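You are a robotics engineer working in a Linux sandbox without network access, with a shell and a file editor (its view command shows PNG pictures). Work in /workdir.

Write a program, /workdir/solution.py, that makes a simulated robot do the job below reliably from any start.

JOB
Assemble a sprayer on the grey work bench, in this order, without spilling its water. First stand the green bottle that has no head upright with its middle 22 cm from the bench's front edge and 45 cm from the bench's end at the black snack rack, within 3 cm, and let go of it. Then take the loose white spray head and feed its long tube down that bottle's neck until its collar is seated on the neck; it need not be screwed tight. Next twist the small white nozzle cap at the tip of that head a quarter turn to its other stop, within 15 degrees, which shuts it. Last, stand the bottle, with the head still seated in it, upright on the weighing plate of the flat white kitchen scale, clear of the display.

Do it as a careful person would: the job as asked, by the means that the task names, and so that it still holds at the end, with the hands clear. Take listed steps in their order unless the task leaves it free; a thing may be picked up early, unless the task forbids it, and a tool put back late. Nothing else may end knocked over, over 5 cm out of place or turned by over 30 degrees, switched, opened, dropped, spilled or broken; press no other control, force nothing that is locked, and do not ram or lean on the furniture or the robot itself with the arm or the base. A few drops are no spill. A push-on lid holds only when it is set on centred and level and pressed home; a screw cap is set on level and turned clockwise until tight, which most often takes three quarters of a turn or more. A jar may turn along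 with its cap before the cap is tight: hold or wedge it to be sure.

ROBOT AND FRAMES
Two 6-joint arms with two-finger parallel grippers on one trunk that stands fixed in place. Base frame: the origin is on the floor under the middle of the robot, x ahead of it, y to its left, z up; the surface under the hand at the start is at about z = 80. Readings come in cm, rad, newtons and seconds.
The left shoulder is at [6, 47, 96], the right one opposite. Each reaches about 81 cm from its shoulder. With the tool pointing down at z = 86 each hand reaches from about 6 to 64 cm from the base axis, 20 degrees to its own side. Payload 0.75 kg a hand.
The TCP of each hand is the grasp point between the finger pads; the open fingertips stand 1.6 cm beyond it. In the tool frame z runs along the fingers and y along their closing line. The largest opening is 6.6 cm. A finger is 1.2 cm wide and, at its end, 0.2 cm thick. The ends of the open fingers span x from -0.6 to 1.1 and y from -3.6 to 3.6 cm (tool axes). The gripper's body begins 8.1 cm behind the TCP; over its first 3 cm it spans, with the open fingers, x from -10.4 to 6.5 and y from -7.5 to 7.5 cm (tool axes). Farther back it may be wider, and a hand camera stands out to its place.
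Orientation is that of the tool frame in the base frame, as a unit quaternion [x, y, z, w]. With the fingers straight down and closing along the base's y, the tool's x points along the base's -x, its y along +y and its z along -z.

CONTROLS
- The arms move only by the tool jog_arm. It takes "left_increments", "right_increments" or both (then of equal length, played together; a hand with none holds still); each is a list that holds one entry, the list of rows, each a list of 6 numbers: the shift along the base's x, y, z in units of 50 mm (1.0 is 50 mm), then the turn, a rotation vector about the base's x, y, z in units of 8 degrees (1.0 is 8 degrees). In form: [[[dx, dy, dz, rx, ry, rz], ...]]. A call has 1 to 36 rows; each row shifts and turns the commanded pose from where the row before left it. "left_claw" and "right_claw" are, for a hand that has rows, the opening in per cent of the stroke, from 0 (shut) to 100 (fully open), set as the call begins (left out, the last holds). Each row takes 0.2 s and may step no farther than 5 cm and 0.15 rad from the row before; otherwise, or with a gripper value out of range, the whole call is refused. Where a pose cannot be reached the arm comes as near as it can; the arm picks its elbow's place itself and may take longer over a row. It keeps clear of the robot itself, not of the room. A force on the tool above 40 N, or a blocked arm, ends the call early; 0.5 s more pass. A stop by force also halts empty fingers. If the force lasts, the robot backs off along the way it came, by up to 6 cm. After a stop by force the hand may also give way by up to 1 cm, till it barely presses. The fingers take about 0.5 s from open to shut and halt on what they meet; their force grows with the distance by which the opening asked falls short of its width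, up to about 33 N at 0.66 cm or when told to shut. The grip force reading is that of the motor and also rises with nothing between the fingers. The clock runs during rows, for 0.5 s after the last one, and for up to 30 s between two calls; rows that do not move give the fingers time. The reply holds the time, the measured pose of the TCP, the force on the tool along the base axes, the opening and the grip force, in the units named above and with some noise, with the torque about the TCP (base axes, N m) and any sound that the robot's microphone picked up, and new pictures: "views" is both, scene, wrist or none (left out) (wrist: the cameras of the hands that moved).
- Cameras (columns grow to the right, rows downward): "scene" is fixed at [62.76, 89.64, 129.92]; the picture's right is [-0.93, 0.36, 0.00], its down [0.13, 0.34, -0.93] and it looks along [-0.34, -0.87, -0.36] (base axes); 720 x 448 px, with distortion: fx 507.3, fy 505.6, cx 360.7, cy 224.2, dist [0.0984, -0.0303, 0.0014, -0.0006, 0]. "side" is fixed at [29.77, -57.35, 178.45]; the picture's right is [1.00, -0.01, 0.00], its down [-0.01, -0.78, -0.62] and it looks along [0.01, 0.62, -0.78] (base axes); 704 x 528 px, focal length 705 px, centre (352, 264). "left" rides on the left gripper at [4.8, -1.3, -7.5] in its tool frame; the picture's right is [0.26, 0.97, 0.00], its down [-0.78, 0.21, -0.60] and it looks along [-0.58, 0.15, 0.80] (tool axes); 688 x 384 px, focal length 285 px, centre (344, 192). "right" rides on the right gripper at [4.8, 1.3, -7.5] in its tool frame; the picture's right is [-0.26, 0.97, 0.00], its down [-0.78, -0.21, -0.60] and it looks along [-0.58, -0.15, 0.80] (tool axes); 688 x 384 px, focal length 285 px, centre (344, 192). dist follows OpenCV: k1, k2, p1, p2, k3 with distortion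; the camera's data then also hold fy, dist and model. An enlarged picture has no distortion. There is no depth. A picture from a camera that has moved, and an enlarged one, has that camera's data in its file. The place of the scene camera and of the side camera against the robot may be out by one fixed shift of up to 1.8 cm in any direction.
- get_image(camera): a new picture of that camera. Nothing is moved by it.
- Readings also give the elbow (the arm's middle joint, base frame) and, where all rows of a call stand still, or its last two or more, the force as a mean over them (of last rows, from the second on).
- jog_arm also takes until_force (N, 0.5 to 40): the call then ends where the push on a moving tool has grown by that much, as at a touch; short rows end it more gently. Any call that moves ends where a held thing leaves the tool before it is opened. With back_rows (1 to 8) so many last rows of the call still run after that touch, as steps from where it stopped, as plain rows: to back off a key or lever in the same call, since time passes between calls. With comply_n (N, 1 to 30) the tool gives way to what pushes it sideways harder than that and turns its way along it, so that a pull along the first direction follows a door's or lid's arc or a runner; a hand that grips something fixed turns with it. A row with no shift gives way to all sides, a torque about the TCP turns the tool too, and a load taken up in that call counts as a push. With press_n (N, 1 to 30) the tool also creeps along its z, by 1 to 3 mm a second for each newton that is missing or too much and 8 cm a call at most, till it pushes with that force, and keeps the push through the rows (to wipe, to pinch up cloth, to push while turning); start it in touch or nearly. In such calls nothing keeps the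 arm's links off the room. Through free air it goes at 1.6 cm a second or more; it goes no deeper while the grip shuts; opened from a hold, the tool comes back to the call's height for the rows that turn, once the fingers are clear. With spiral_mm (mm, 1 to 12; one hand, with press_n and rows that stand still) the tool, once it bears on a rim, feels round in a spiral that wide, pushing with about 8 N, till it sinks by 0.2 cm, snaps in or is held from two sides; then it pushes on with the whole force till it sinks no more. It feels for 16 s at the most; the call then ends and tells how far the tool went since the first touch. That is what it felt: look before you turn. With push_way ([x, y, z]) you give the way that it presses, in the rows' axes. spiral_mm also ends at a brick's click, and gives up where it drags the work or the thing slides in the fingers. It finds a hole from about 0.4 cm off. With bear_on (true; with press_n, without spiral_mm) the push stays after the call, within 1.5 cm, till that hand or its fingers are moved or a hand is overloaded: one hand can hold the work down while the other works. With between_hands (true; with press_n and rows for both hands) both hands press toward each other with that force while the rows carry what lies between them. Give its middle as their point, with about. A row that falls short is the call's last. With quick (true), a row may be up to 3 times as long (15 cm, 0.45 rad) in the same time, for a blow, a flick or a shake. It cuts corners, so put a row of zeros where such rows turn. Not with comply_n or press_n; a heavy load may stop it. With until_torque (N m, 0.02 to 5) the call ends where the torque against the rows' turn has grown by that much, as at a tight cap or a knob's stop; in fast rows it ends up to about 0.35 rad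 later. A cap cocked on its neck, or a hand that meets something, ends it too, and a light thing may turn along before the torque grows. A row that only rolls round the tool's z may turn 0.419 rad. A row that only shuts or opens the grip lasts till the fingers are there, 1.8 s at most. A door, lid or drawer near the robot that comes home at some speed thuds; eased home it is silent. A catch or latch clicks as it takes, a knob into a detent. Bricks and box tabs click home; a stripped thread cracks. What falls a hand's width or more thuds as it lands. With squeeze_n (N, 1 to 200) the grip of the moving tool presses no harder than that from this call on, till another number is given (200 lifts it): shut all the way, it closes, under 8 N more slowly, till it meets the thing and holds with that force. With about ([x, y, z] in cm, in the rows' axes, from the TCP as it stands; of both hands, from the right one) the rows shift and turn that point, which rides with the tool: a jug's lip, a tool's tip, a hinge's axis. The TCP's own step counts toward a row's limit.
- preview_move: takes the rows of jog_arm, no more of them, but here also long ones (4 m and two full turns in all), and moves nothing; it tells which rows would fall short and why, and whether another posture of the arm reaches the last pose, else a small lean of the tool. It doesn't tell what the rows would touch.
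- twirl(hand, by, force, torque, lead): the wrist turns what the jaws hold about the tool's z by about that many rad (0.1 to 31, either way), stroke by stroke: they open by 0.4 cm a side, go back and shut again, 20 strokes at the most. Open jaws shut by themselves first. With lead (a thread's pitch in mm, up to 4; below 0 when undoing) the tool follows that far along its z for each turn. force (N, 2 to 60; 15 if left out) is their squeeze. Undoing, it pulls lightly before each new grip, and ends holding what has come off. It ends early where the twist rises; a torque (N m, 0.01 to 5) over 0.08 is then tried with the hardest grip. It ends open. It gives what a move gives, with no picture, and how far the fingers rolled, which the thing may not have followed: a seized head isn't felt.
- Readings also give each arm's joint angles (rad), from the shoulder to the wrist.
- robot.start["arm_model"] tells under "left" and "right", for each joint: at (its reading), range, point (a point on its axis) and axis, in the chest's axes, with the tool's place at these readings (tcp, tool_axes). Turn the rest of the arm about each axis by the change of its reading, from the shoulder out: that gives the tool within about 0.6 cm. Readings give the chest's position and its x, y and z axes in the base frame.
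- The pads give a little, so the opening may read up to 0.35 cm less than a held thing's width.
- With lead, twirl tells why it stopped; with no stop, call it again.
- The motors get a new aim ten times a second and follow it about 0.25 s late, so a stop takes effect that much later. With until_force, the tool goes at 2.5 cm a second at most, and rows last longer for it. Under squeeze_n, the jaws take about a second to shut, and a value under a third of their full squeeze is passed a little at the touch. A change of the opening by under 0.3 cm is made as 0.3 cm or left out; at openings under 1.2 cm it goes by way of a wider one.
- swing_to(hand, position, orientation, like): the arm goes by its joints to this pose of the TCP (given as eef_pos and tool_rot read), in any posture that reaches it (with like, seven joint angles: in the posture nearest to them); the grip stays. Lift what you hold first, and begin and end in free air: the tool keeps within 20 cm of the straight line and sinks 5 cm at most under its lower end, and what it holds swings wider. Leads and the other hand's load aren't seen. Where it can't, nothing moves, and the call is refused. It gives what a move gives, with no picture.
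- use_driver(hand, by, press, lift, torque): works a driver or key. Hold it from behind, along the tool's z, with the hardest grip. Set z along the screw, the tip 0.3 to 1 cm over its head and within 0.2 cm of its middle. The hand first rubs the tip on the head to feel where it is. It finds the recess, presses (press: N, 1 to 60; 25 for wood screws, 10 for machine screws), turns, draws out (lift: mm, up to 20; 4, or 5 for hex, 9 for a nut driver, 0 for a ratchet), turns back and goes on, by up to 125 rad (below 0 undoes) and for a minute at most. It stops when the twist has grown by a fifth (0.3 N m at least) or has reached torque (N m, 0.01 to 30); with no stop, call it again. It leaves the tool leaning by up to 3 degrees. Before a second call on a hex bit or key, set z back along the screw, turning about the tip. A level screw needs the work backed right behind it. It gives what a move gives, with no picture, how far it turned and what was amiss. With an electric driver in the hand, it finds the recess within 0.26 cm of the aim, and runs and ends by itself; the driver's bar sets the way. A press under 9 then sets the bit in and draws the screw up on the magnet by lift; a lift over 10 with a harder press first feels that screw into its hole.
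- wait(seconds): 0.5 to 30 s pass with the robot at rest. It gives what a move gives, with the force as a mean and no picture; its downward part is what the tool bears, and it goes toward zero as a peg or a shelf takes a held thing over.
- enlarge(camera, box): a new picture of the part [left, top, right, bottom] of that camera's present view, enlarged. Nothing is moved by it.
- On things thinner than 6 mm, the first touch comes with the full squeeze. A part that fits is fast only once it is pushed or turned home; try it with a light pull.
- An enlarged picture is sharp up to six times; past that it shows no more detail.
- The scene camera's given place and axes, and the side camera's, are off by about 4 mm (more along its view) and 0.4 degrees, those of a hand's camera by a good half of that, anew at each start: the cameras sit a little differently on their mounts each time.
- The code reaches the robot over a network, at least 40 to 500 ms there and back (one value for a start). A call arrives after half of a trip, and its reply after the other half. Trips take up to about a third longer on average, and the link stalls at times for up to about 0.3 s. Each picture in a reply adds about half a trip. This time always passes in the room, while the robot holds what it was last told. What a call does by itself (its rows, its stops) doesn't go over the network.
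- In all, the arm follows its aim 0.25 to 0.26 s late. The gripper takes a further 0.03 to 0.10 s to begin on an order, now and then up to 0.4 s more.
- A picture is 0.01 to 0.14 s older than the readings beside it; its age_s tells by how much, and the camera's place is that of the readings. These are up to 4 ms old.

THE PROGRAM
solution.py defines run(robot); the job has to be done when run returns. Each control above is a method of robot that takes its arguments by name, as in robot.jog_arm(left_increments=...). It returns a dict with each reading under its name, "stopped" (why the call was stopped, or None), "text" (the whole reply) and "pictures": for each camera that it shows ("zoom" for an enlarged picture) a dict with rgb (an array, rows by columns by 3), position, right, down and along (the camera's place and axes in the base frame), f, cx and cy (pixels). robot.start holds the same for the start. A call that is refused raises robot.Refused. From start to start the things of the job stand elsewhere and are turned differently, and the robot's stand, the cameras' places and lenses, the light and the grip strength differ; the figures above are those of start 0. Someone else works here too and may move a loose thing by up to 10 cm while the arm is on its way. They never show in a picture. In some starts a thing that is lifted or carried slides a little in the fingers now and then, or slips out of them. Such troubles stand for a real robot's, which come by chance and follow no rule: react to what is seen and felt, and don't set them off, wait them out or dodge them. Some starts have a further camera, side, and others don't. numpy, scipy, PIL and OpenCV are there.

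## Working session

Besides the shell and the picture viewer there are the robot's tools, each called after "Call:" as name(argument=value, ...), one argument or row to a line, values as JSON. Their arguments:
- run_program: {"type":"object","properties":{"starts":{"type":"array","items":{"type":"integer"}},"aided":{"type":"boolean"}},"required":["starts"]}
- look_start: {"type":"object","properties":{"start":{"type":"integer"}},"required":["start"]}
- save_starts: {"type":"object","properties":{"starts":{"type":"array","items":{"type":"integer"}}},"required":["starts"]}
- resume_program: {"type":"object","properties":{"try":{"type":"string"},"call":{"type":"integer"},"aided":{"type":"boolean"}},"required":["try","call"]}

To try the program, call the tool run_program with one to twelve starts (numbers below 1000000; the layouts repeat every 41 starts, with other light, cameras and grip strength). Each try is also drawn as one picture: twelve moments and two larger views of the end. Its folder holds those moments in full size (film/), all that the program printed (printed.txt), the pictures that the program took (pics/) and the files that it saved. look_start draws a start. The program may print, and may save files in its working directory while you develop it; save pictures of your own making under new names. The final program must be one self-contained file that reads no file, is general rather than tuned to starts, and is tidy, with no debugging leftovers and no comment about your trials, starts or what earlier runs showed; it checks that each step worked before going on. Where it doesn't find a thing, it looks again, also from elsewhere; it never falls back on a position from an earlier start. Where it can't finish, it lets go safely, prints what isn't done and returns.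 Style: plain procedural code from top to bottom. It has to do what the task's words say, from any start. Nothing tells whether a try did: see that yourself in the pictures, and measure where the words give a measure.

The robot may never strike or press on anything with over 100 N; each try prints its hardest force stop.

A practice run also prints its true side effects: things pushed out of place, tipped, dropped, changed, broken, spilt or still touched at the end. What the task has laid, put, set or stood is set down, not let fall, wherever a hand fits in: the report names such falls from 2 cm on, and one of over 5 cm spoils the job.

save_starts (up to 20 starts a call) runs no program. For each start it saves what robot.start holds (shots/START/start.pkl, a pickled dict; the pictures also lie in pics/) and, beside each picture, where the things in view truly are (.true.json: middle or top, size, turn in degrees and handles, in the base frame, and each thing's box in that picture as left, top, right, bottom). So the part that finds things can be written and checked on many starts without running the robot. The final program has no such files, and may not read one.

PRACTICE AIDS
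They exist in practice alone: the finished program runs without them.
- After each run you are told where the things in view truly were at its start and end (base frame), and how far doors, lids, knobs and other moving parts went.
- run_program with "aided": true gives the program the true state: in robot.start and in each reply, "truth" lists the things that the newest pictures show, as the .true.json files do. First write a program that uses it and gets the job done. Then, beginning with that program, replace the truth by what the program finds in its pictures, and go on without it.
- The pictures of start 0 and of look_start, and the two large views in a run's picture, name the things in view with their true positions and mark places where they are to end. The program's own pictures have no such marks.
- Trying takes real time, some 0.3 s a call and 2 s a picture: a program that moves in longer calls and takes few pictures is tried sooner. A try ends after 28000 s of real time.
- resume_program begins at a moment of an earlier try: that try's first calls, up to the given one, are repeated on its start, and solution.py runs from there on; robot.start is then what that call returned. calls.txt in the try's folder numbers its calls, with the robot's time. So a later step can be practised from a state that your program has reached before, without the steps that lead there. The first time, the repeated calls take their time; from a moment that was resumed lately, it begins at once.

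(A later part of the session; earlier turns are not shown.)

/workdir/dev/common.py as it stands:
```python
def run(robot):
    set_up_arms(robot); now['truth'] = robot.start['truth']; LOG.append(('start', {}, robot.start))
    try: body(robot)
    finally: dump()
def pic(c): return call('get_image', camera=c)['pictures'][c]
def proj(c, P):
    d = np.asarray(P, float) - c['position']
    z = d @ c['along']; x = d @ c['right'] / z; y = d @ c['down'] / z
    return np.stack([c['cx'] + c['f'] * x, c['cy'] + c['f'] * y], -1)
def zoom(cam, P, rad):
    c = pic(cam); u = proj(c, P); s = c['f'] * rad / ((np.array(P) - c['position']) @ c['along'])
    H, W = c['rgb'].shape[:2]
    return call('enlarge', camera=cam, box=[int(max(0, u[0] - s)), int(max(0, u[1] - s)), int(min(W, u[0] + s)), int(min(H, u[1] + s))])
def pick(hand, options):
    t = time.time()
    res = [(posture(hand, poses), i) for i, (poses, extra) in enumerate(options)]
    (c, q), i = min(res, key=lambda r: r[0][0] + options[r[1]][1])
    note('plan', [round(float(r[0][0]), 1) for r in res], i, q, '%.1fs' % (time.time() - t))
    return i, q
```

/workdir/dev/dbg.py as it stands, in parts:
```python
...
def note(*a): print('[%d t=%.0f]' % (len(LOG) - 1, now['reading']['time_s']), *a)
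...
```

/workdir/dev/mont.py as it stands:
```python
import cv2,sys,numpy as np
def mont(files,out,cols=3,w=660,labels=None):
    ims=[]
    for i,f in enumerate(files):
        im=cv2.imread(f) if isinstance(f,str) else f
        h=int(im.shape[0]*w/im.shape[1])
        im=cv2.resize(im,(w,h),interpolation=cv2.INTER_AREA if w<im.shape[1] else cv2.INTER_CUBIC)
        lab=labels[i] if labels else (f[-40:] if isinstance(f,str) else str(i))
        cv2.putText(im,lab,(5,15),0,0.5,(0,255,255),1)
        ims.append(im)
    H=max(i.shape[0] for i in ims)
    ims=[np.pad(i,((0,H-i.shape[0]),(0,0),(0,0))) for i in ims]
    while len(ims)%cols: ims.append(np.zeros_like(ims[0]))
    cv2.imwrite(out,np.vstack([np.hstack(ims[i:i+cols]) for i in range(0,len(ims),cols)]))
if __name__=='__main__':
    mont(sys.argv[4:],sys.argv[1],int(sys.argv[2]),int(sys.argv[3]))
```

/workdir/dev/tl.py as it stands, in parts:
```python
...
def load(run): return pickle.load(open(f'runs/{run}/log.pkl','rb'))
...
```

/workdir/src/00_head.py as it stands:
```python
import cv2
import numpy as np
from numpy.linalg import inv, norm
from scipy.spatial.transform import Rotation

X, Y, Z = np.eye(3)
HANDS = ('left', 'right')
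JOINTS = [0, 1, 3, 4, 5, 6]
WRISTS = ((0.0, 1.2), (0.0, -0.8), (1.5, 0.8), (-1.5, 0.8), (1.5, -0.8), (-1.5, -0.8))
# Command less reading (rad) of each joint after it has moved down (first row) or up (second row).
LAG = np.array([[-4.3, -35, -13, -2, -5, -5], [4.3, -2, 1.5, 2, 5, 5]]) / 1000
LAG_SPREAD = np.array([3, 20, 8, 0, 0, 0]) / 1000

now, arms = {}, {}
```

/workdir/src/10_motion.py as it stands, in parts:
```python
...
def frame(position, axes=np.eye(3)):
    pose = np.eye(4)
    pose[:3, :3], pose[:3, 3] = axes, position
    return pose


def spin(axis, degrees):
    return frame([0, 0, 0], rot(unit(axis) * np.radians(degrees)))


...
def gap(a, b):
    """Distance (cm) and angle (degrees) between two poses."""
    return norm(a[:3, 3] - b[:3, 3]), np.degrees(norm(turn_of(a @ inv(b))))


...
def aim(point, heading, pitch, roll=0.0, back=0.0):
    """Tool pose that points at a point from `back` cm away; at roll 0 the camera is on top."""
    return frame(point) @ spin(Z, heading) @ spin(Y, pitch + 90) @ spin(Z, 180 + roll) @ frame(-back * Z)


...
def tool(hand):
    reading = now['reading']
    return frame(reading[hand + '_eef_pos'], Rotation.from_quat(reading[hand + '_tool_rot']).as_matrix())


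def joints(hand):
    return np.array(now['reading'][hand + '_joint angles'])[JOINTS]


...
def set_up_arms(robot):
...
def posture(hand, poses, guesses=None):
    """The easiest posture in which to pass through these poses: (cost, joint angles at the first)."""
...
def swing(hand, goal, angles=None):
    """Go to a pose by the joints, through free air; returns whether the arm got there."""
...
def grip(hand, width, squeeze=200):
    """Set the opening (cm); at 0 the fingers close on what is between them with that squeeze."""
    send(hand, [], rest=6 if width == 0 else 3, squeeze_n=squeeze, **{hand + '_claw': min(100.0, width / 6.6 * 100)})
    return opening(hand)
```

View /workdir/pics/m.png

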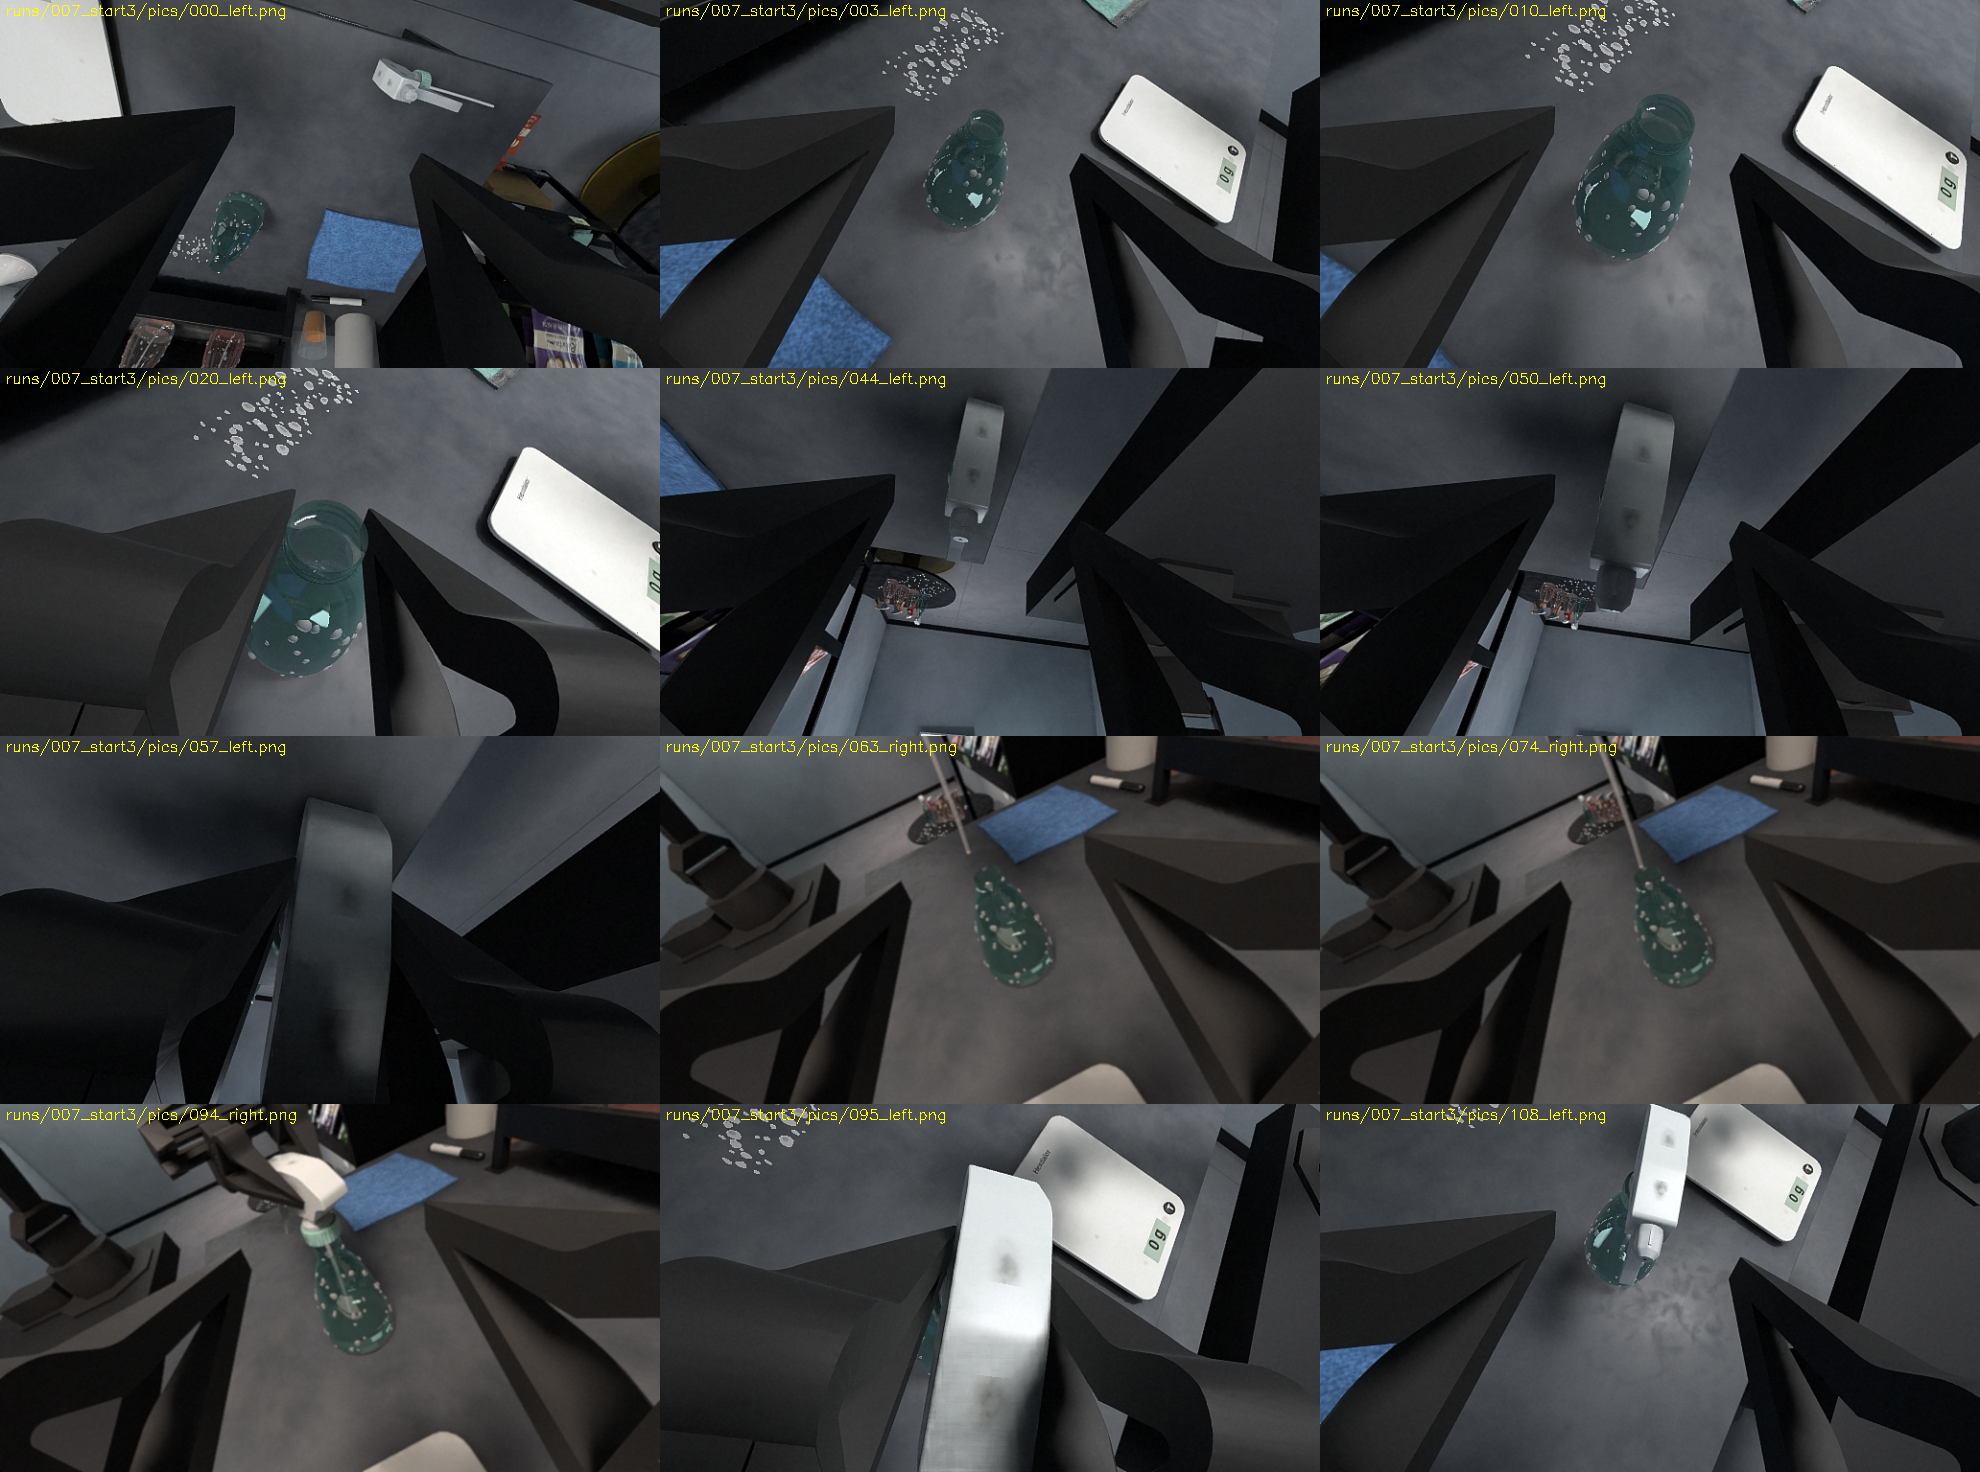

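```bash
cd /workdir && cat > dev/c1.py <<'E'
import pickle,glob,numpy as np
from scipy.spatial.transform import Rotation as R
np.set_printoptions(precision=2,suppress=True,linewidth=200)
for s in [0,2,3,4,5,6,7,8,9,10,11,12,22,23,39,41,43,45]:
    d=pickle.load(open(f'shots/{s}/start.pkl','rb'))
    out=[]
    for h in('left','right'):
        c=d['pictures'][h]; Rt=R.from_quat(d[h+'_tool_rot']).as_matrix(); p=np.array(d[h+'_eef_pos'])
        out+=[c['rgb'].shape[:2],round(c['f']),round(c['cx']),round(c['cy']),c.get('dist'),(np.array(c['position'])-p)@Rt,np.array(c['along'])@Rt]
    print(s,*out, np.array(d['left_eef_pos']), np.array(d['right_eef_pos']))
print(d['pictures']['left'].keys())
print(d['arm_model']['left'])
E
python3 dev/c1.py
```

```text
0 (384, 688) 285 344 192 None [ 4.76 -1.33 -7.5 ] [-0.58  0.16  0.8 ] (384, 688) 285 344 192 None [ 4.83  1.35 -7.44] [-0.58 -0.15  0.8 ] [ 27.93  21.9  112.87] [ 30.   -47.09 115.73]
2 (384, 688) 285 344 192 None [ 4.73 -1.35 -7.46] [-0.58  0.16  0.8 ] (384, 688) 285 344 192 None [ 4.86  1.34 -7.47] [-0.58 -0.15  0.8 ] [ 26.85  11.06 115.26] [ 28.36  -6.34 112.73]
3 (384, 688) 285 344 192 None [ 4.71 -1.29 -7.51] [-0.58  0.15  0.8 ] (384, 688) 285 344 192 None [ 4.84  1.37 -7.46] [-0.58 -0.15  0.8 ] [ 29.15  20.17 112.8 ] [ 28.63  -5.33 113.05]
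4 (384, 688) 285 344 192 None [ 4.73 -1.31 -7.49] [-0.58  0.15  0.8 ] (384, 688) 285 344 192 None [ 4.87  1.33 -7.46] [-0.58 -0.15  0.8 ] [ 32.13  26.88 112.9 ] [ 27.96  -7.9  112.73]
5 (384, 688) 285 344 192 None [ 4.73 -1.3  -7.48] [-0.58  0.15  0.8 ] (384, 688) 285 344 192 None [ 4.85  1.35 -7.46] [-0.58 -0.15  0.8 ] [ 30.84  28.35 116.63] [ 30.05 -47.01 115.78]
6 (384, 688) 285 344 192 None [ 4.72 -1.32 -7.48] [-0.58  0.15  0.8 ] (384, 688) 285 344 192 None [ 4.86  1.34 -7.47] [-0.58 -0.15  0.8 ] [ 29.04  20.37 112.82] [ 30.01 -47.02 115.77]
7 (384, 688) 285 344 192 None [ 4.73 -1.33 -7.49] [-0.58  0.15  0.8 ] (384, 688) 285 344 192 None [ 4.84  1.33 -7.48] [-0.58 -0.15  0.8 ] [ 30.89  28.33 117.62] [ 29.99 -47.02 115.71]
8 (384, 688) 285 344 192 None [ 4.72 -1.31 -7.49] [-0.58  0.15  0.8 ] (384, 688) 285 344 192 None [ 4.86  1.33 -7.47] [-0.58 -0.15  0.8 ] [ 29.8   19.18 112.9 ] [ 27.36  -9.73 112.76]
9 (384, 688) 285 344 192 None [ 4.73 -1.31 -7.5 ] [-0.58  0.16  0.8 ] (384, 688) 285 344 192 None [ 4.84  1.33 -7.46] [-0.58 -0.15  0.8 ] [ 30.3   18.32 112.84] [ 30.01 -47.06 115.74]
10 (384, 688) 285 344 192 None [ 4.75 -1.32 -7.48] [-0.58  0.15  0.8 ] (384, 688) 285 344 192 None [ 4.86  1.36 -7.45] [-0.58 -0.15  0.8 ] [ 29.57  19.66 112.86] [ 28.47  -5.8  112.7 ]
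11 (384, 688) 285 344 192 None [ 4.73 -1.28 -7.49] [-0.58  0.15  0.8 ] (384, 688) 285 344 192 None [ 4.84  1.35 -7.47] [-0.58 -0.15  0.8 ] [ 29.    20.39 112.78] [ 28.72  -4.75 112.75]
12 (384, 688) 285 344 192 None [ 4.78 -1.34 -7.48] [-0.58  0.15  0.8 ] (384, 688) 285 344 192 None [ 4.84  1.36 -7.48] [-0.57 -0.15  0.8 ] [ 27.71  22.16 112.88] [ 28.16  -7.06 112.73]
22 (384, 688) 285 344 192 None [ 4.76 -1.32 -7.46] [-0.58  0.15  0.8 ] (384, 688) 285 344 192 None [ 4.85  1.35 -7.46] [-0.58 -0.15  0.8 ] [ 28.57  21.03 114.95] [ 28.58  -5.   112.7 ]
23 (384, 688) 285 344 192 None [ 4.75 -1.29 -7.52] [-0.57  0.15  0.8 ] (384, 688) 285 344 192 None [ 4.81  1.33 -7.49] [-0.57 -0.15  0.8 ] [ 29.78  19.3  112.76] [ 28.55  -5.42 112.63]
39 (384, 688) 285 344 192 None [ 4.73 -1.31 -7.51] [-0.58  0.15  0.8 ] (384, 688) 285 344 192 None [ 4.84  1.34 -7.46] [-0.58 -0.15  0.8 ] [ 29.09  20.32 116.35] [ 28.1   -7.33 112.69]
41 (384, 688) 285 344 192 None [ 4.76 -1.33 -7.45] [-0.58  0.15  0.8 ] (384, 688) 285 344 192 None [ 4.81  1.33 -7.48] [-0.58 -0.15  0.8 ] [ 29.87  29.42 117.84] [ 30.02 -47.06 115.73]
43 (384, 688) 285 344 192 None [ 4.71 -1.33 -7.48] [-0.58  0.16  0.8 ] (384, 688) 285 344 192 None [ 4.85  1.37 -7.46] [-0.58 -0.15  0.8 ] [ 30.65  17.79 112.86] [ 27.67  -8.8  112.79]
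45 (384, 688) 285 344 192 None [ 4.71 -1.3  -7.52] [-0.58  0.15  0.8 ] (384, 688) 285 344 192 None [ 4.85  1.34 -7.48] [-0.58 -0.15  0.8 ] [ 30.37  18.32 112.83] [ 30.02 -46.99 115.73]
dict_keys(['position', 'right', 'down', 'along', 'f', 'cx', 'cy', 'age_s', 'rgb'])
{'at': [0.86586, 0.09652, 0.0, 1.22051, 0.00105, 1.83539, 0.86359], 'range': [[-3.05433, 3.05433], [-1.81514, 1.22173], [0.0, 0.0], [0.03491, 3.10669], [-3.05433, 3.05433], [-1.8326, 2.19911], [-3.05433, 3.05433]], 'point': [[6.0, 47.0, -4.8], [6.0, 47.0, 0.0], [6.0, 47.0, 0.0], [11.71, 40.28, 29.29], [24.26, 25.54, 34.31], [30.53, 18.16, 36.81], [30.45, 18.25, 26.34]], 'axis': [[0.0, 0.0, -1.0], [0.7616, 0.648, 0.0], [0.0, 0.0, 0.0], [0.7616, 0.648, 0.0], [-0.6273, 0.7373, -0.251], [0.7618, 0.6478, -0.0009], [0.0078, -0.0078, 0.9999]], 'slides': [False, False, False, False, False, False, False], 'tcp': [30.38, 18.32, 16.84], 'tool_axes': [[-1.0, 0.0017, 0.0071], [0.0017, 1.0, 0.0078], [-0.007, 0.0078, -0.9999]]}
```

```bash
cd /workdir && cat > dev/e7.py <<'E'
def mount(hand):
    c = now['robot'].start['pictures'][hand]; r = now['robot'].start
    T = frame(r[hand + '_eef_pos'], Rotation.from_quat(r[hand + '_tool_rot']).as_matrix())
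    return inv(T) @ frame(c['position'], np.c_[c['right'], c['down'], c['along']])
def view(hand, place, heading, pitch, roll=0):
    return aim(place, heading, pitch, roll) @ spin(Z, 90) @ inv(mount(hand))
def body(robot):
    swing('right', aim([28, -35, 112], 20, 90, 180))
    for name, v in [('a', ([14, 22, 124], 0, 48, 180)), ('b', ([28, 28, 124], 0, 55, 180)), ('c', ([30, 30, 122], 90, 90, 0)),
                    ('d', ([20, 58, 122], -50, 50, 180)), ('e', ([30, 15, 122], 0, 85, 0)), ('f', ([30, 35, 122], 0, 85, 0)), ('g', ([22, 22, 122], 20, 70, 0))]:
        g = view('left', *v); c, q = posture('left', [g])
        ok = swing('left', g, q)
        note(name, ok, c, g[:3, 3], joints('left'), gap(tool('left'), g))
        pic('left')
        if name in 'ae':
            grip('left', 0.5); pic('left'); grip('left', 6.6)
E
cat src/00_head.py src/10_motion.py dev/dbg.py dev/common.py dev/e7.py > solution.py
cat > dev/fake.py <<'E'
import pickle,sys,numpy as np
src=open('solution.py').read(); exec(src)
class R: pass
r=R(); r.start=pickle.load(open('shots/3/start.pkl','rb')); set_up_arms(r)
for v in [([14, 22, 124], 0, 48, 180),([28, 28, 124], 0, 55, 180),([30, 30, 122], 90, 90, 0),([20, 58, 122], -50, 50, 180),([30, 15, 122], 0, 85, 0),([30, 35, 122], 0, 85, 0),([22, 22, 122], 20, 70, 0)]:
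    g=view('left',*v); print(g[:3,3],g[:3,2],g[:3,0],posture('left',[g]), (g@mount('left'))[:3,:3].T.ravel())
E
python3 dev/fake.py
```

```text
[ 19.57  22.05 116.99] [ 0.09 -0.   -1.  ] [-0.96  0.25 -0.09] (np.float64(0.03926114013525836), array([ 1.13, -0.22,  1.44, -0.09,  1.88,  0.85])) [-0.    1.   -0.    0.74  0.    0.67  0.67 -0.   -0.74]
[ 32.67  28.05 116.36] [-0.03 -0.   -1.  ] [-0.97  0.25  0.03] (np.float64(0.1172962533442122), array([ 0.61, -0.03,  1.26,  0.02,  1.94,  0.36])) [-0.    1.   -0.    0.82  0.    0.57  0.57 -0.   -0.82]
[ 30.05  30.55 113.06] [-0.   0.6 -0.8] [0.25 0.78 0.58] (np.float64(2.8373186949938307), array([ 0.87,  0.05,  1.41, -0.48,  2.15, -1.13])) [ 1.  0.  0.  0. -1. -0. -0.  0. -1.]
[ 23.46  53.96 114.8 ] [ 0.04 -0.05 -1.  ] [-0.43  0.9  -0.06] (np.float64(0.24139069081565998), array([-0.44, -0.53,  1.76,  0.06,  1.89, -1.55])) [ 0.77  0.64 -0.    0.49 -0.59  0.64  0.41 -0.49 -0.77]
[ 31.33  14.95 113.15] [ 0.66  0.   -0.75] [ 0.72 -0.25  0.64] (np.float64(0.23930372763015542), array([ 1.21, -0.05,  1.57, -0.69,  1.38, -2.14])) [ 0.   -1.    0.   -1.   -0.   -0.09  0.09 -0.   -1.  ]
[ 31.33  34.95 113.15] [ 0.66  0.   -0.75] [ 0.72 -0.25  0.64] (np.float64(0.299478068225611), array([ 0.79, -0.62,  2.05, -0.53,  1.2 , -2.55])) [ 0.   -1.    0.   -1.   -0.   -0.09  0.09 -0.   -1.  ]
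[ 25.38  23.17 113.79] [ 0.78  0.29 -0.55] [ 0.59 -0.06  0.81] (np.float64(0.24428793048601488), array([ 1.45, -0.2 ,  1.83, -0.97,  1.72, -1.65])) [ 0.34 -0.94  0.   -0.88 -0.32 -0.34  0.32  0.12 -0.94]
```

Call:
run_program(
  starts=[0,2,22,8],
  aided=true,
)

```text
start 0: the program ran to its end; ended at 21 s after 21 calls; force stops 0; side effects: none; picture: runs/011_start0/film.png
truly, at the start (base frame, cm): green spray bottle middle [54.6, 16.8, 87.1], turned 36.0 degrees; strip for the arms' bases top [40.0, -19.0, 80.0], turned -90.0 degrees; hooded spray head middle [30.2, 41.7, 82.5], turned -94.0 degrees; green bottle's nozzle middle [29.7, 35.4, 89.6], turned to 90.0 degrees (shut 0.0, open 90.0); kitchen scale pan top [41.3, -12.0, 81.8], turned -90.0 degrees; trigger middle [29.9, 38.5, 87.8], turned to -0.0 degrees (shut 0.0, open 20.0); kitchen scale tare button middle [30.9, -17.5, 81.9], slid to -0.0 (shut 0.0, open 0.2)
truly, at the end (base frame, cm): green spray bottle middle [54.6, 16.8, 87.1], turned 36.0 degrees; strip for the arms' bases top [40.0, -19.0, 80.0], turned -90.0 degrees; hooded spray head middle [30.2, 41.7, 82.5], turned -94.0 degrees; green bottle's nozzle middle [29.7, 35.4, 89.6], turned to 90.0 degrees (shut 0.0, open 90.0); kitchen scale pan top [41.3, -12.0, 81.8], turned -90.0 degrees; trigger middle [29.9, 38.5, 87.8], turned to -0.0 degrees (shut 0.0, open 20.0); kitchen scale tare button middle [30.9, -17.5, 81.9], slid to -0.0 (shut 0.0, open 0.2); kitchen scale middle [39.5, -12.0, 80.9], turned -90.0 degrees
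truly, parts that move: green bottle's nozzle turns from 0 (shut) to 90 (open) degrees: 90 at the start, 90 to 90 on the way, 90 at the end; trigger turns from 0 (shut) to 20 (open) degrees: -0 at the start, -0 to -0 on the way, -0 at the end; kitchen scale tare button slides from 0 (shut) to 2 (open) mm: -0 at the start, -0 to -0 on the way, -0 at the end
[2 t=2] a True 0.03214907093800353 [ 19.61  22.05 116.98] [ 1.12 -0.18  1.43 -0.08  1.88  0.84] (np.float64(1.0658571737520723), np.float64(1.6249846245932107))
[7 t=8] b True 0.15226373349810945 [ 32.71  28.05 116.35] [ 0.61 -0.03  1.27  0.02  1.93  0.35] (np.float64(0.44677604774066393), np.float64(0.5792173590344871))
[9 t=9] c True 2.8706017525969094 [ 30.05  30.53 113.03] [ 0.87  0.05  1.41 -0.47  2.14 -1.12] (np.float64(0.13070701495184894), np.float64(0.6766875005571501))
[11 t=12] d True 0.17192580200901142 [ 23.48  53.93 114.79] [-0.43 -0.5   1.76  0.06  1.89 -1.55] (np.float64(0.4593492421106445), np.float64(1.254854815326653))
[13 t=14] e True 0.20689361737420464 [ 31.31  14.95 113.11] [ 1.21 -0.05  1.58 -0.68  1.39 -2.14] (np.float64(0.6776400495661024), np.float64(1.396364044291547))
[18 t=20] f True 0.11067112083524006 [ 31.31  34.95 113.11] [ 0.79 -0.6   2.05 -0.53  1.21 -2.54] (np.float64(0.5502028941117498), np.float64(1.0593632010486889))
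[20 t=21] g True 0.15588641004997275 [ 25.37  23.17 113.75] [ 1.44 -0.2   1.85 -0.96  1.72 -1.66] (np.float64(0.5873425311446194), np.float64(1.2845532469729355))

start 2: the program ran to its end; ended at 24 s after 21 calls; force stops 0; side effects: none; picture: runs/011_start2/film.png
truly, at the start (base frame, cm): green spray bottle middle [61.6, 6.9, 87.1], turned 156.0 degrees; strip for the arms' bases top [40.0, -29.0, 80.0], turned -90.0 degrees; hooded spray head middle [29.6, 22.2, 89.6], turned 101.0 degrees; green bottle's nozzle middle [30.6, 17.3, 81.4], turned to 90.0 degrees (shut 0.0, open 90.0); kitchen scale pan top [40.1, -22.0, 81.8], turned -90.0 degrees; trigger middle [30.4, 18.2, 84.9], turned to -0.0 degrees (shut 0.0, open 20.0); kitchen scale middle [38.3, -22.0, 80.9], turned -90.0 degrees; kitchen scale tare button middle [29.7, -27.5, 81.9], slid to -0.0 (shut 0.0, open 0.2)
truly, at the end (base frame, cm): green spray bottle middle [61.6, 6.9, 87.1], turned 156.0 degrees; strip for the arms' bases top [40.0, -29.0, 80.0], turned -90.0 degrees; hooded spray head middle [29.6, 22.2, 89.6], turned 101.0 degrees; green bottle's nozzle middle [30.6, 17.3, 81.4], turned to 90.0 degrees (shut 0.0, open 90.0); kitchen scale pan top [40.1, -22.0, 81.8], turned -90.0 degrees; trigger middle [30.4, 18.2, 84.9], turned to -0.0 degrees (shut 0.0, open 20.0); kitchen scale tare button middle [29.7, -27.5, 81.9], slid to -0.0 (shut 0.0, open 0.2); kitchen scale middle [38.3, -22.0, 80.9], turned -90.0 degrees
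truly, parts that move: green bottle's nozzle turns from 0 (shut) to 90 (open) degrees: 90 at the start, 90 to 90 on the way, 90 at the end; trigger turns from 0 (shut) to 20 (open) degrees: -0 at the start, -0 to -0 on the way, -0 at the end; kitchen scale tare button slides from 0 (shut) to 2 (open) mm: -0 at the start, -0 to -0 on the way, -0 at the end
[2 t=4] a True 0.07929195106534409 [ 19.59  22.07 117.02] [ 1.13 -0.18  1.43 -0.08  1.89  0.85] (np.float64(0.9038061700717858), np.float64(1.9523016192844007))
[7 t=9] b True 0.1505261715942981 [ 32.7   28.07 116.39] [ 0.61 -0.04  1.28  0.02  1.93  0.36] (np.float64(0.39777689403622873), np.float64(0.23104476760029538))
[9 t=11] c True 2.901083515920273 [ 30.07  30.52 113.08] [ 0.87  0.05  1.41 -0.47  2.14 -1.12] (np.float64(0.15251908488792532), np.float64(0.5262433507469073))
[11 t=14] d True 0.17222643750029523 [ 23.49  53.95 114.83] [-0.43 -0.5   1.76  0.05  1.9  -1.54] (np.float64(0.37298393416081504), np.float64(1.4491807558826875))
[13 t=16] e True 0.20663980824419906 [ 31.29  14.93 113.16] [ 1.21 -0.05  1.58 -0.68  1.39 -2.14] (np.float64(0.6573706203542103), np.float64(1.2269234801923783))
[18 t=22] f True 0.11039949485435141 [ 31.29  34.93 113.16] [ 0.8  -0.6   2.05 -0.54  1.21 -2.54] (np.float64(0.5928626360204604), np.float64(1.0728442148489208))
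[20 t=24] g True 0.15525131014300528 [ 25.35  23.14 113.79] [ 1.45 -0.2   1.84 -0.96  1.72 -1.66] (np.float64(0.5219053173851204), np.float64(0.7946684274023822))

start 22: the program ran to its end; ended at 23 s after 21 calls; force stops 0; side effects: none; picture: runs/011_start22/film.png
truly, at the start (base frame, cm): green spray bottle middle [69.1, 15.3, 87.1], turned 39.0 degrees; strip for the arms' bases top [45.0, -19.0, 80.0], turned -90.0 degrees; hooded spray head middle [42.1, 41.2, 82.0], turned 160.0 degrees; green bottle's nozzle middle [44.4, 32.0, 81.3], turned to 90.0 degrees (shut 0.0, open 90.0); kitchen scale pan top [47.9, -12.0, 81.8], turned -90.0 degrees; kitchen scale tare button middle [37.5, -17.5, 81.9], slid to -0.0 (shut 0.0, open 0.2); kitchen scale middle [46.1, -12.0, 80.9], turned -90.0 degrees; trigger middle [44.6, 35.5, 81.6], turned to -0.0 degrees (shut 0.0, open 20.0)
truly, at the end (base frame, cm): green spray bottle middle [69.1, 15.3, 87.1], turned 39.0 degrees; strip for the arms' bases top [45.0, -19.0, 80.0], turned -90.0 degrees; hooded spray head middle [42.1, 41.2, 82.0], turned 160.0 degrees; green bottle's nozzle middle [44.4, 32.0, 81.3], turned to 90.0 degrees (shut 0.0, open 90.0); kitchen scale pan top [47.9, -12.0, 81.8], turned -90.0 degrees; kitchen scale tare button middle [37.5, -17.5, 81.9], slid to -0.0 (shut 0.0, open 0.2); trigger middle [44.6, 35.5, 81.6], turned to -0.0 degrees (shut 0.0, open 20.0); kitchen scale middle [46.1, -12.0, 80.9], turned -90.0 degrees
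truly, parts that move: green bottle's nozzle turns from 0 (shut) to 90 (open) degrees: 90 at the start, 90 to 90 on the way, 90 at the end; kitchen scale tare button slides from 0 (shut) to 2 (open) mm: -0 at the start, -0 to -0 on the way, -0 at the end; trigger turns from 0 (shut) to 20 (open) degrees: -0 at the start, -0 to -0 on the way, -0 at the end
[2 t=4] a True 0.037755971919842535 [ 19.6   22.05 117.02] [ 1.12 -0.19  1.44 -0.08  1.88  0.84] (np.float64(0.9731208573207281), np.float64(1.508659446209177))
[7 t=9] b True 0.1612585683145853 [ 32.71  28.05 116.39] [ 0.61 -0.03  1.27  0.02  1.94  0.36] (np.float64(0.40896757973574277), np.float64(0.3965678797605419))
[9 t=11] c True 2.870998616244722 [ 30.05  30.51 113.07] [ 0.87  0.05  1.41 -0.48  2.14 -1.12] (np.float64(0.1233900018938287), np.float64(0.5495471483735539))
[11 t=14] d True 0.17237855925763204 [ 23.48  53.93 114.83] [-0.43 -0.5   1.76  0.05  1.89 -1.55] (np.float64(0.4490300444831758), np.float64(1.2820398291179151))
[13 t=16] e True 0.20631018943971463 [ 31.29  14.95 113.14] [ 1.21 -0.06  1.58 -0.68  1.39 -2.13] (np.float64(0.7237598511904857), np.float64(1.2122981938064727))
[18 t=21] f True 0.11057346403773022 [ 31.29  34.95 113.14] [ 0.79 -0.6   2.05 -0.53  1.21 -2.54] (np.float64(0.6063868766384751), np.float64(1.4176781130469713))
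[20 t=23] g True 0.15575972084375722 [ 25.34  23.17 113.78] [ 1.44 -0.2   1.85 -0.96  1.72 -1.66] (np.float64(0.5392483581280438), np.float64(1.146086474799072))

start 8: the program ran to its end; ended at 24 s after 21 calls; force stops 0; side effects: none; picture: runs/011_start8/film.png
truly, at the start (base frame, cm): green spray bottle middle [66.1, 9.8, 87.1], turned 135.0 degrees; strip for the arms' bases top [40.0, -24.0, 80.0], turned -90.0 degrees; hooded spray head middle [56.3, 34.4, 82.7], turned -97.0 degrees; green bottle's nozzle middle [55.4, 27.9, 89.7], turned to 90.0 degrees (shut 0.0, open 90.0); kitchen scale pan top [67.4, -17.0, 81.8], turned -90.0 degrees; trigger middle [55.8, 31.0, 87.9], turned to -0.0 degrees (shut 0.0, open 20.0); kitchen scale tare button middle [57.0, -22.5, 81.9], slid to -0.0 (shut 0.0, open 0.2)
truly, at the end (base frame, cm): green spray bottle middle [66.1, 9.8, 87.1], turned 135.0 degrees; strip for the arms' bases top [40.0, -24.0, 80.0], turned -90.0 degrees; hooded spray head middle [56.3, 34.4, 82.7], turned -97.0 degrees; green bottle's nozzle middle [55.4, 27.9, 89.7], turned to 90.0 degrees (shut 0.0, open 90.0); kitchen scale pan top [67.4, -17.0, 81.8], turned -90.0 degrees; trigger middle [55.8, 31.0, 87.9], turned to -0.0 degrees (shut 0.0, open 20.0); kitchen scale tare button middle [57.0, -22.5, 81.9], slid to -0.0 (shut 0.0, open 0.2)
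truly, parts that move: green bottle's nozzle turns from 0 (shut) to 90 (open) degrees: 90 at the start, 90 to 90 on the way, 90 at the end; trigger turns from 0 (shut) to 20 (open) degrees: -0 at the start, -0 to -0 on the way, -0 at the end; kitchen scale tare button slides from 0 (shut) to 2 (open) mm: -0 at the start, -0 to -0 on the way, -0 at the end
[2 t=3] a True 0.04388200090394607 [ 19.57  22.07 117.  ] [ 1.13 -0.19  1.44 -0.09  1.87  0.85] (np.float64(1.061243708381749), np.float64(1.1699351515643355))
[7 t=8] b True 0.15443272202471525 [ 32.67  28.07 116.37] [ 0.61 -0.03  1.27  0.01  1.94  0.36] (np.float64(0.4022077574310064), np.float64(0.6706690109613703))
[9 t=10] c True 2.832817635902367 [ 30.07  30.55 113.07] [ 0.87  0.05  1.41 -0.47  2.14 -1.13] (np.float64(0.13248764360704435), np.float64(0.714045246996337))
[11 t=13] d True 0.17179120913611745 [ 23.47  53.97 114.81] [-0.43 -0.51  1.76  0.06  1.89 -1.55] (np.float64(0.41945937787699095), np.float64(1.1790134492402335))
[13 t=16] e True 0.2068518425700881 [ 31.33  14.93 113.15] [ 1.21 -0.05  1.58 -0.68  1.39 -2.14] (np.float64(0.7089010759765176), np.float64(1.2951636625141114))
[18 t=21] f True 0.11068045851033191 [ 31.33  34.93 113.15] [ 0.79 -0.6   2.05 -0.53  1.2  -2.55] (np.float64(0.6139774861740771), np.float64(1.0563193923433893))
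[20 t=23] g True 0.15646093367188801 [ 25.38  23.16 113.79] [ 1.44 -0.21  1.85 -0.96  1.72 -1.66] (np.float64(0.6008614680037759), np.float64(1.1184328723948975))
```

```bash
cd /workdir && python3 dev/mont.py pics/m.png 3 660 $(ls runs/011_start0/pics/*_left.png | tail -9) $(ls runs/011_start22/pics/*_left.png | tail -9 | sed -n '1p;5p;6p')
```

```text
(no output)
```

View /workdir/pics/m.png

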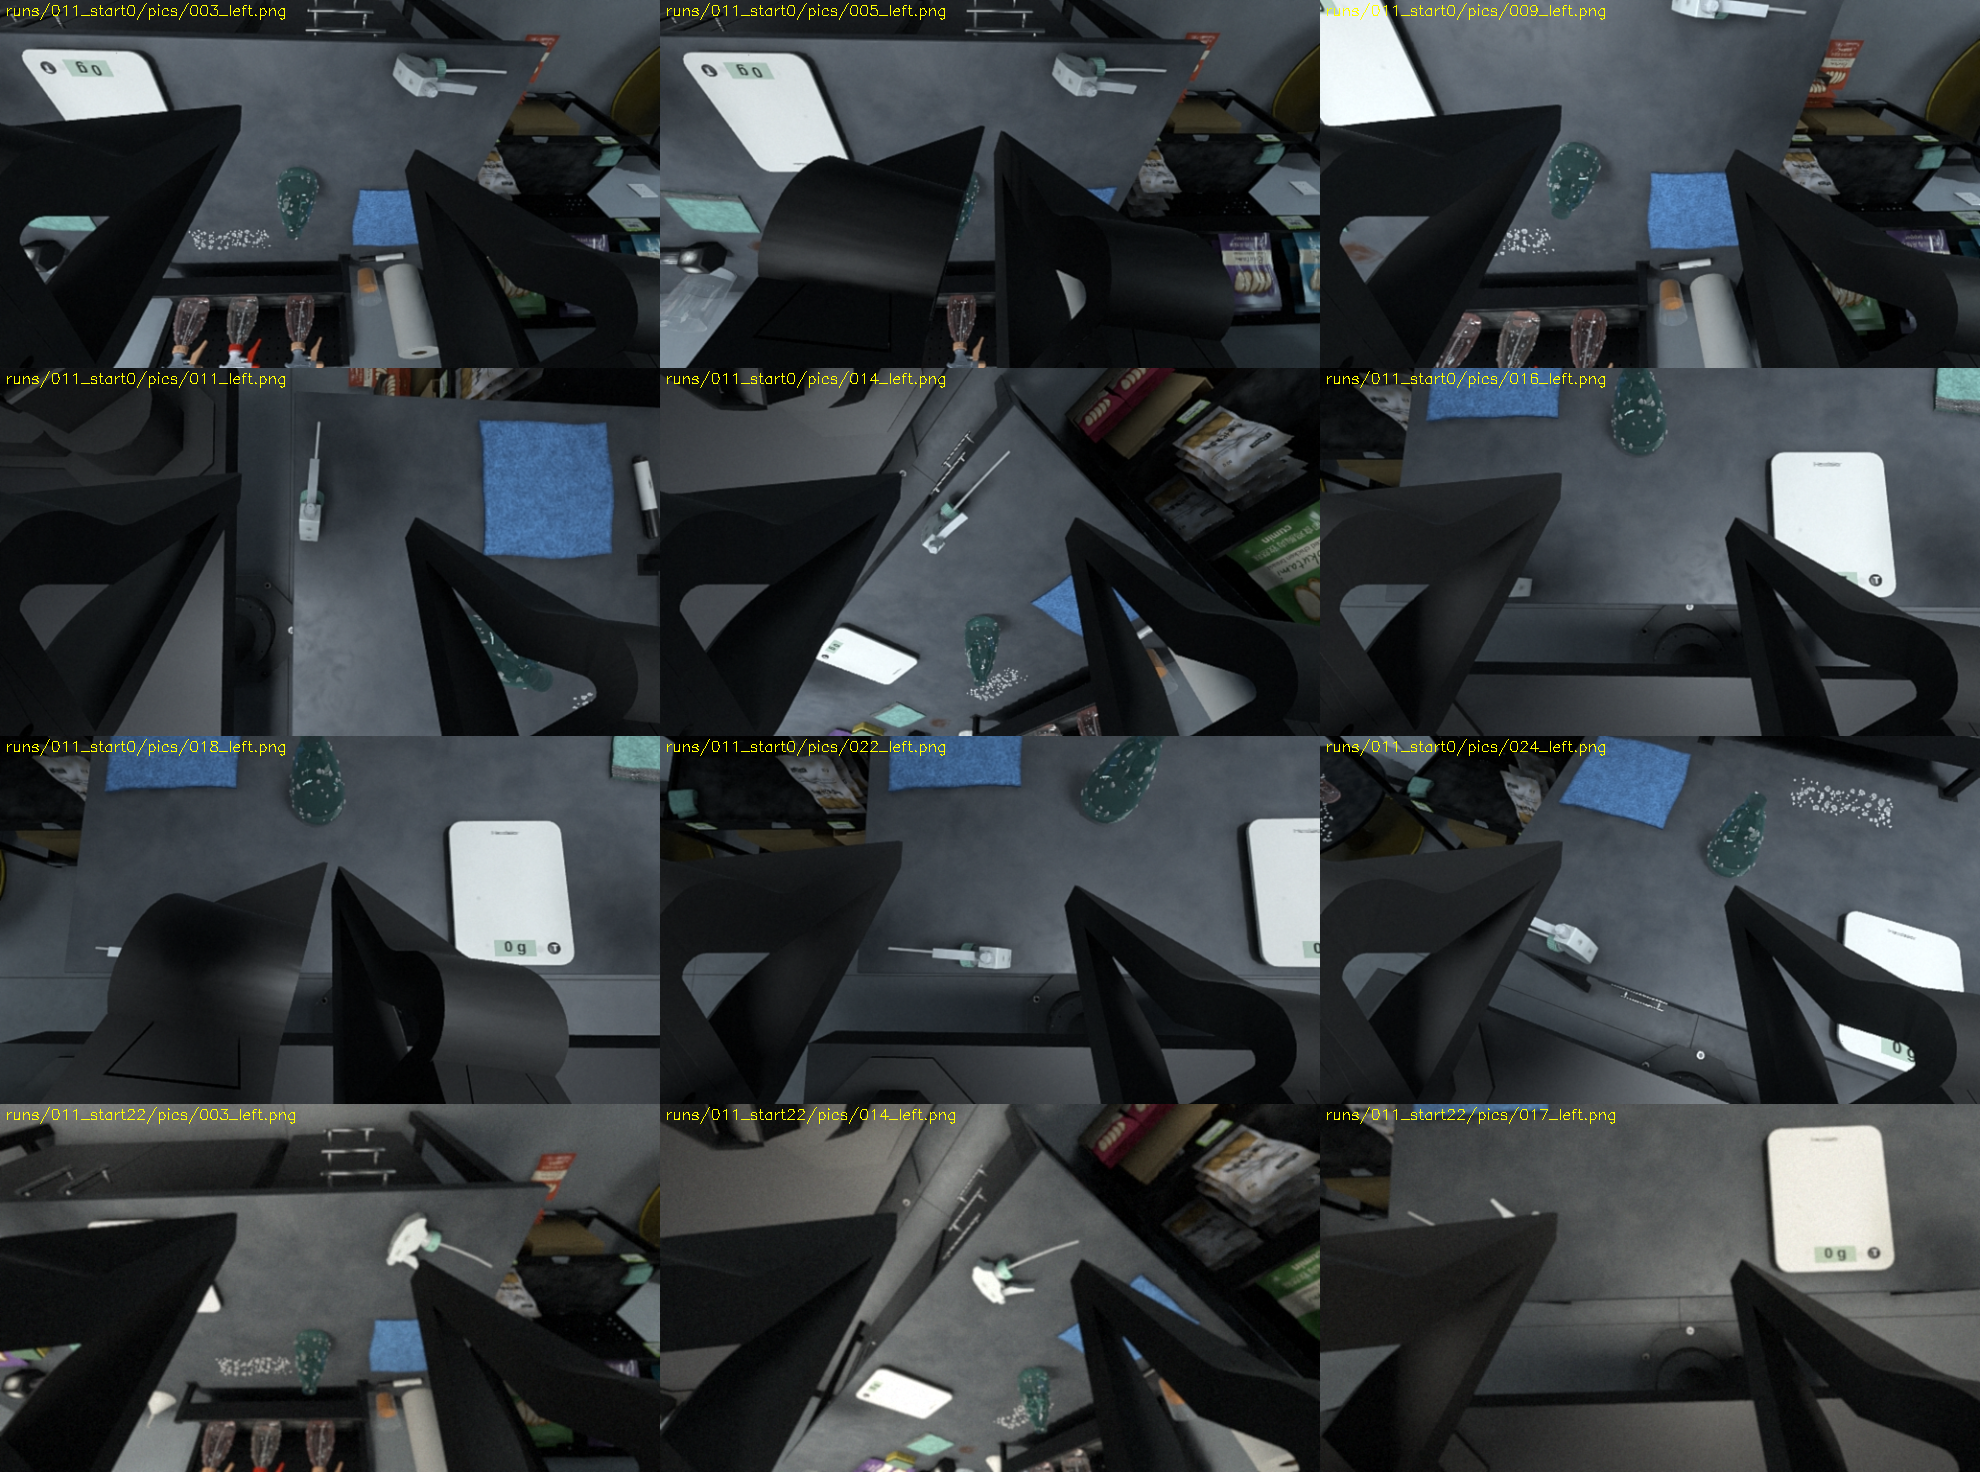

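```bash
cd /workdir && cat > dev/c2.py <<'E'
import sys; sys.path.insert(0,'dev')
from tl import *
L=load('011_start8')
ps=[(r['pictures']['left'],r['left_gripper_width']) for n,k,r in L if n=='get_image']
ims=[]
for i in (5,6):
    c,w=ps[i]; print(w)
    im=(255*(c['rgb'][...,::-1]/255.)**.55).astype(np.uint8)
    im=cv2.resize(im,None,fx=2,fy=2,interpolation=cv2.INTER_CUBIC)
    for x in range(0,688,50): cv2.line(im,(2*x,0),(2*x,768),(0,200,200),1); cv2.putText(im,str(x),(2*x+2,12),0,.45,(0,255,255))
    for y in range(0,384,50): cv2.line(im,(0,2*y),(1376,2*y),(0,200,200),1); cv2.putText(im,str(y),(2,2*y-2),0,.45,(0,255,255))
    ims.append(im[150:])
cv2.imwrite('pics/m.png',np.vstack(ims))
E
python3 dev/c2.py
```

```text
Traceback (most recent call last):
  File "/workdir/dev/c2.py", line 4, in <module>
    ps=[(r['pictures']['left'],r['left_gripper_width']) for n,k,r in L if n=='get_image']
                               ~^^^^^^^^^^^^^^^^^^^^^^
KeyError: 'left_gripper_width'
```

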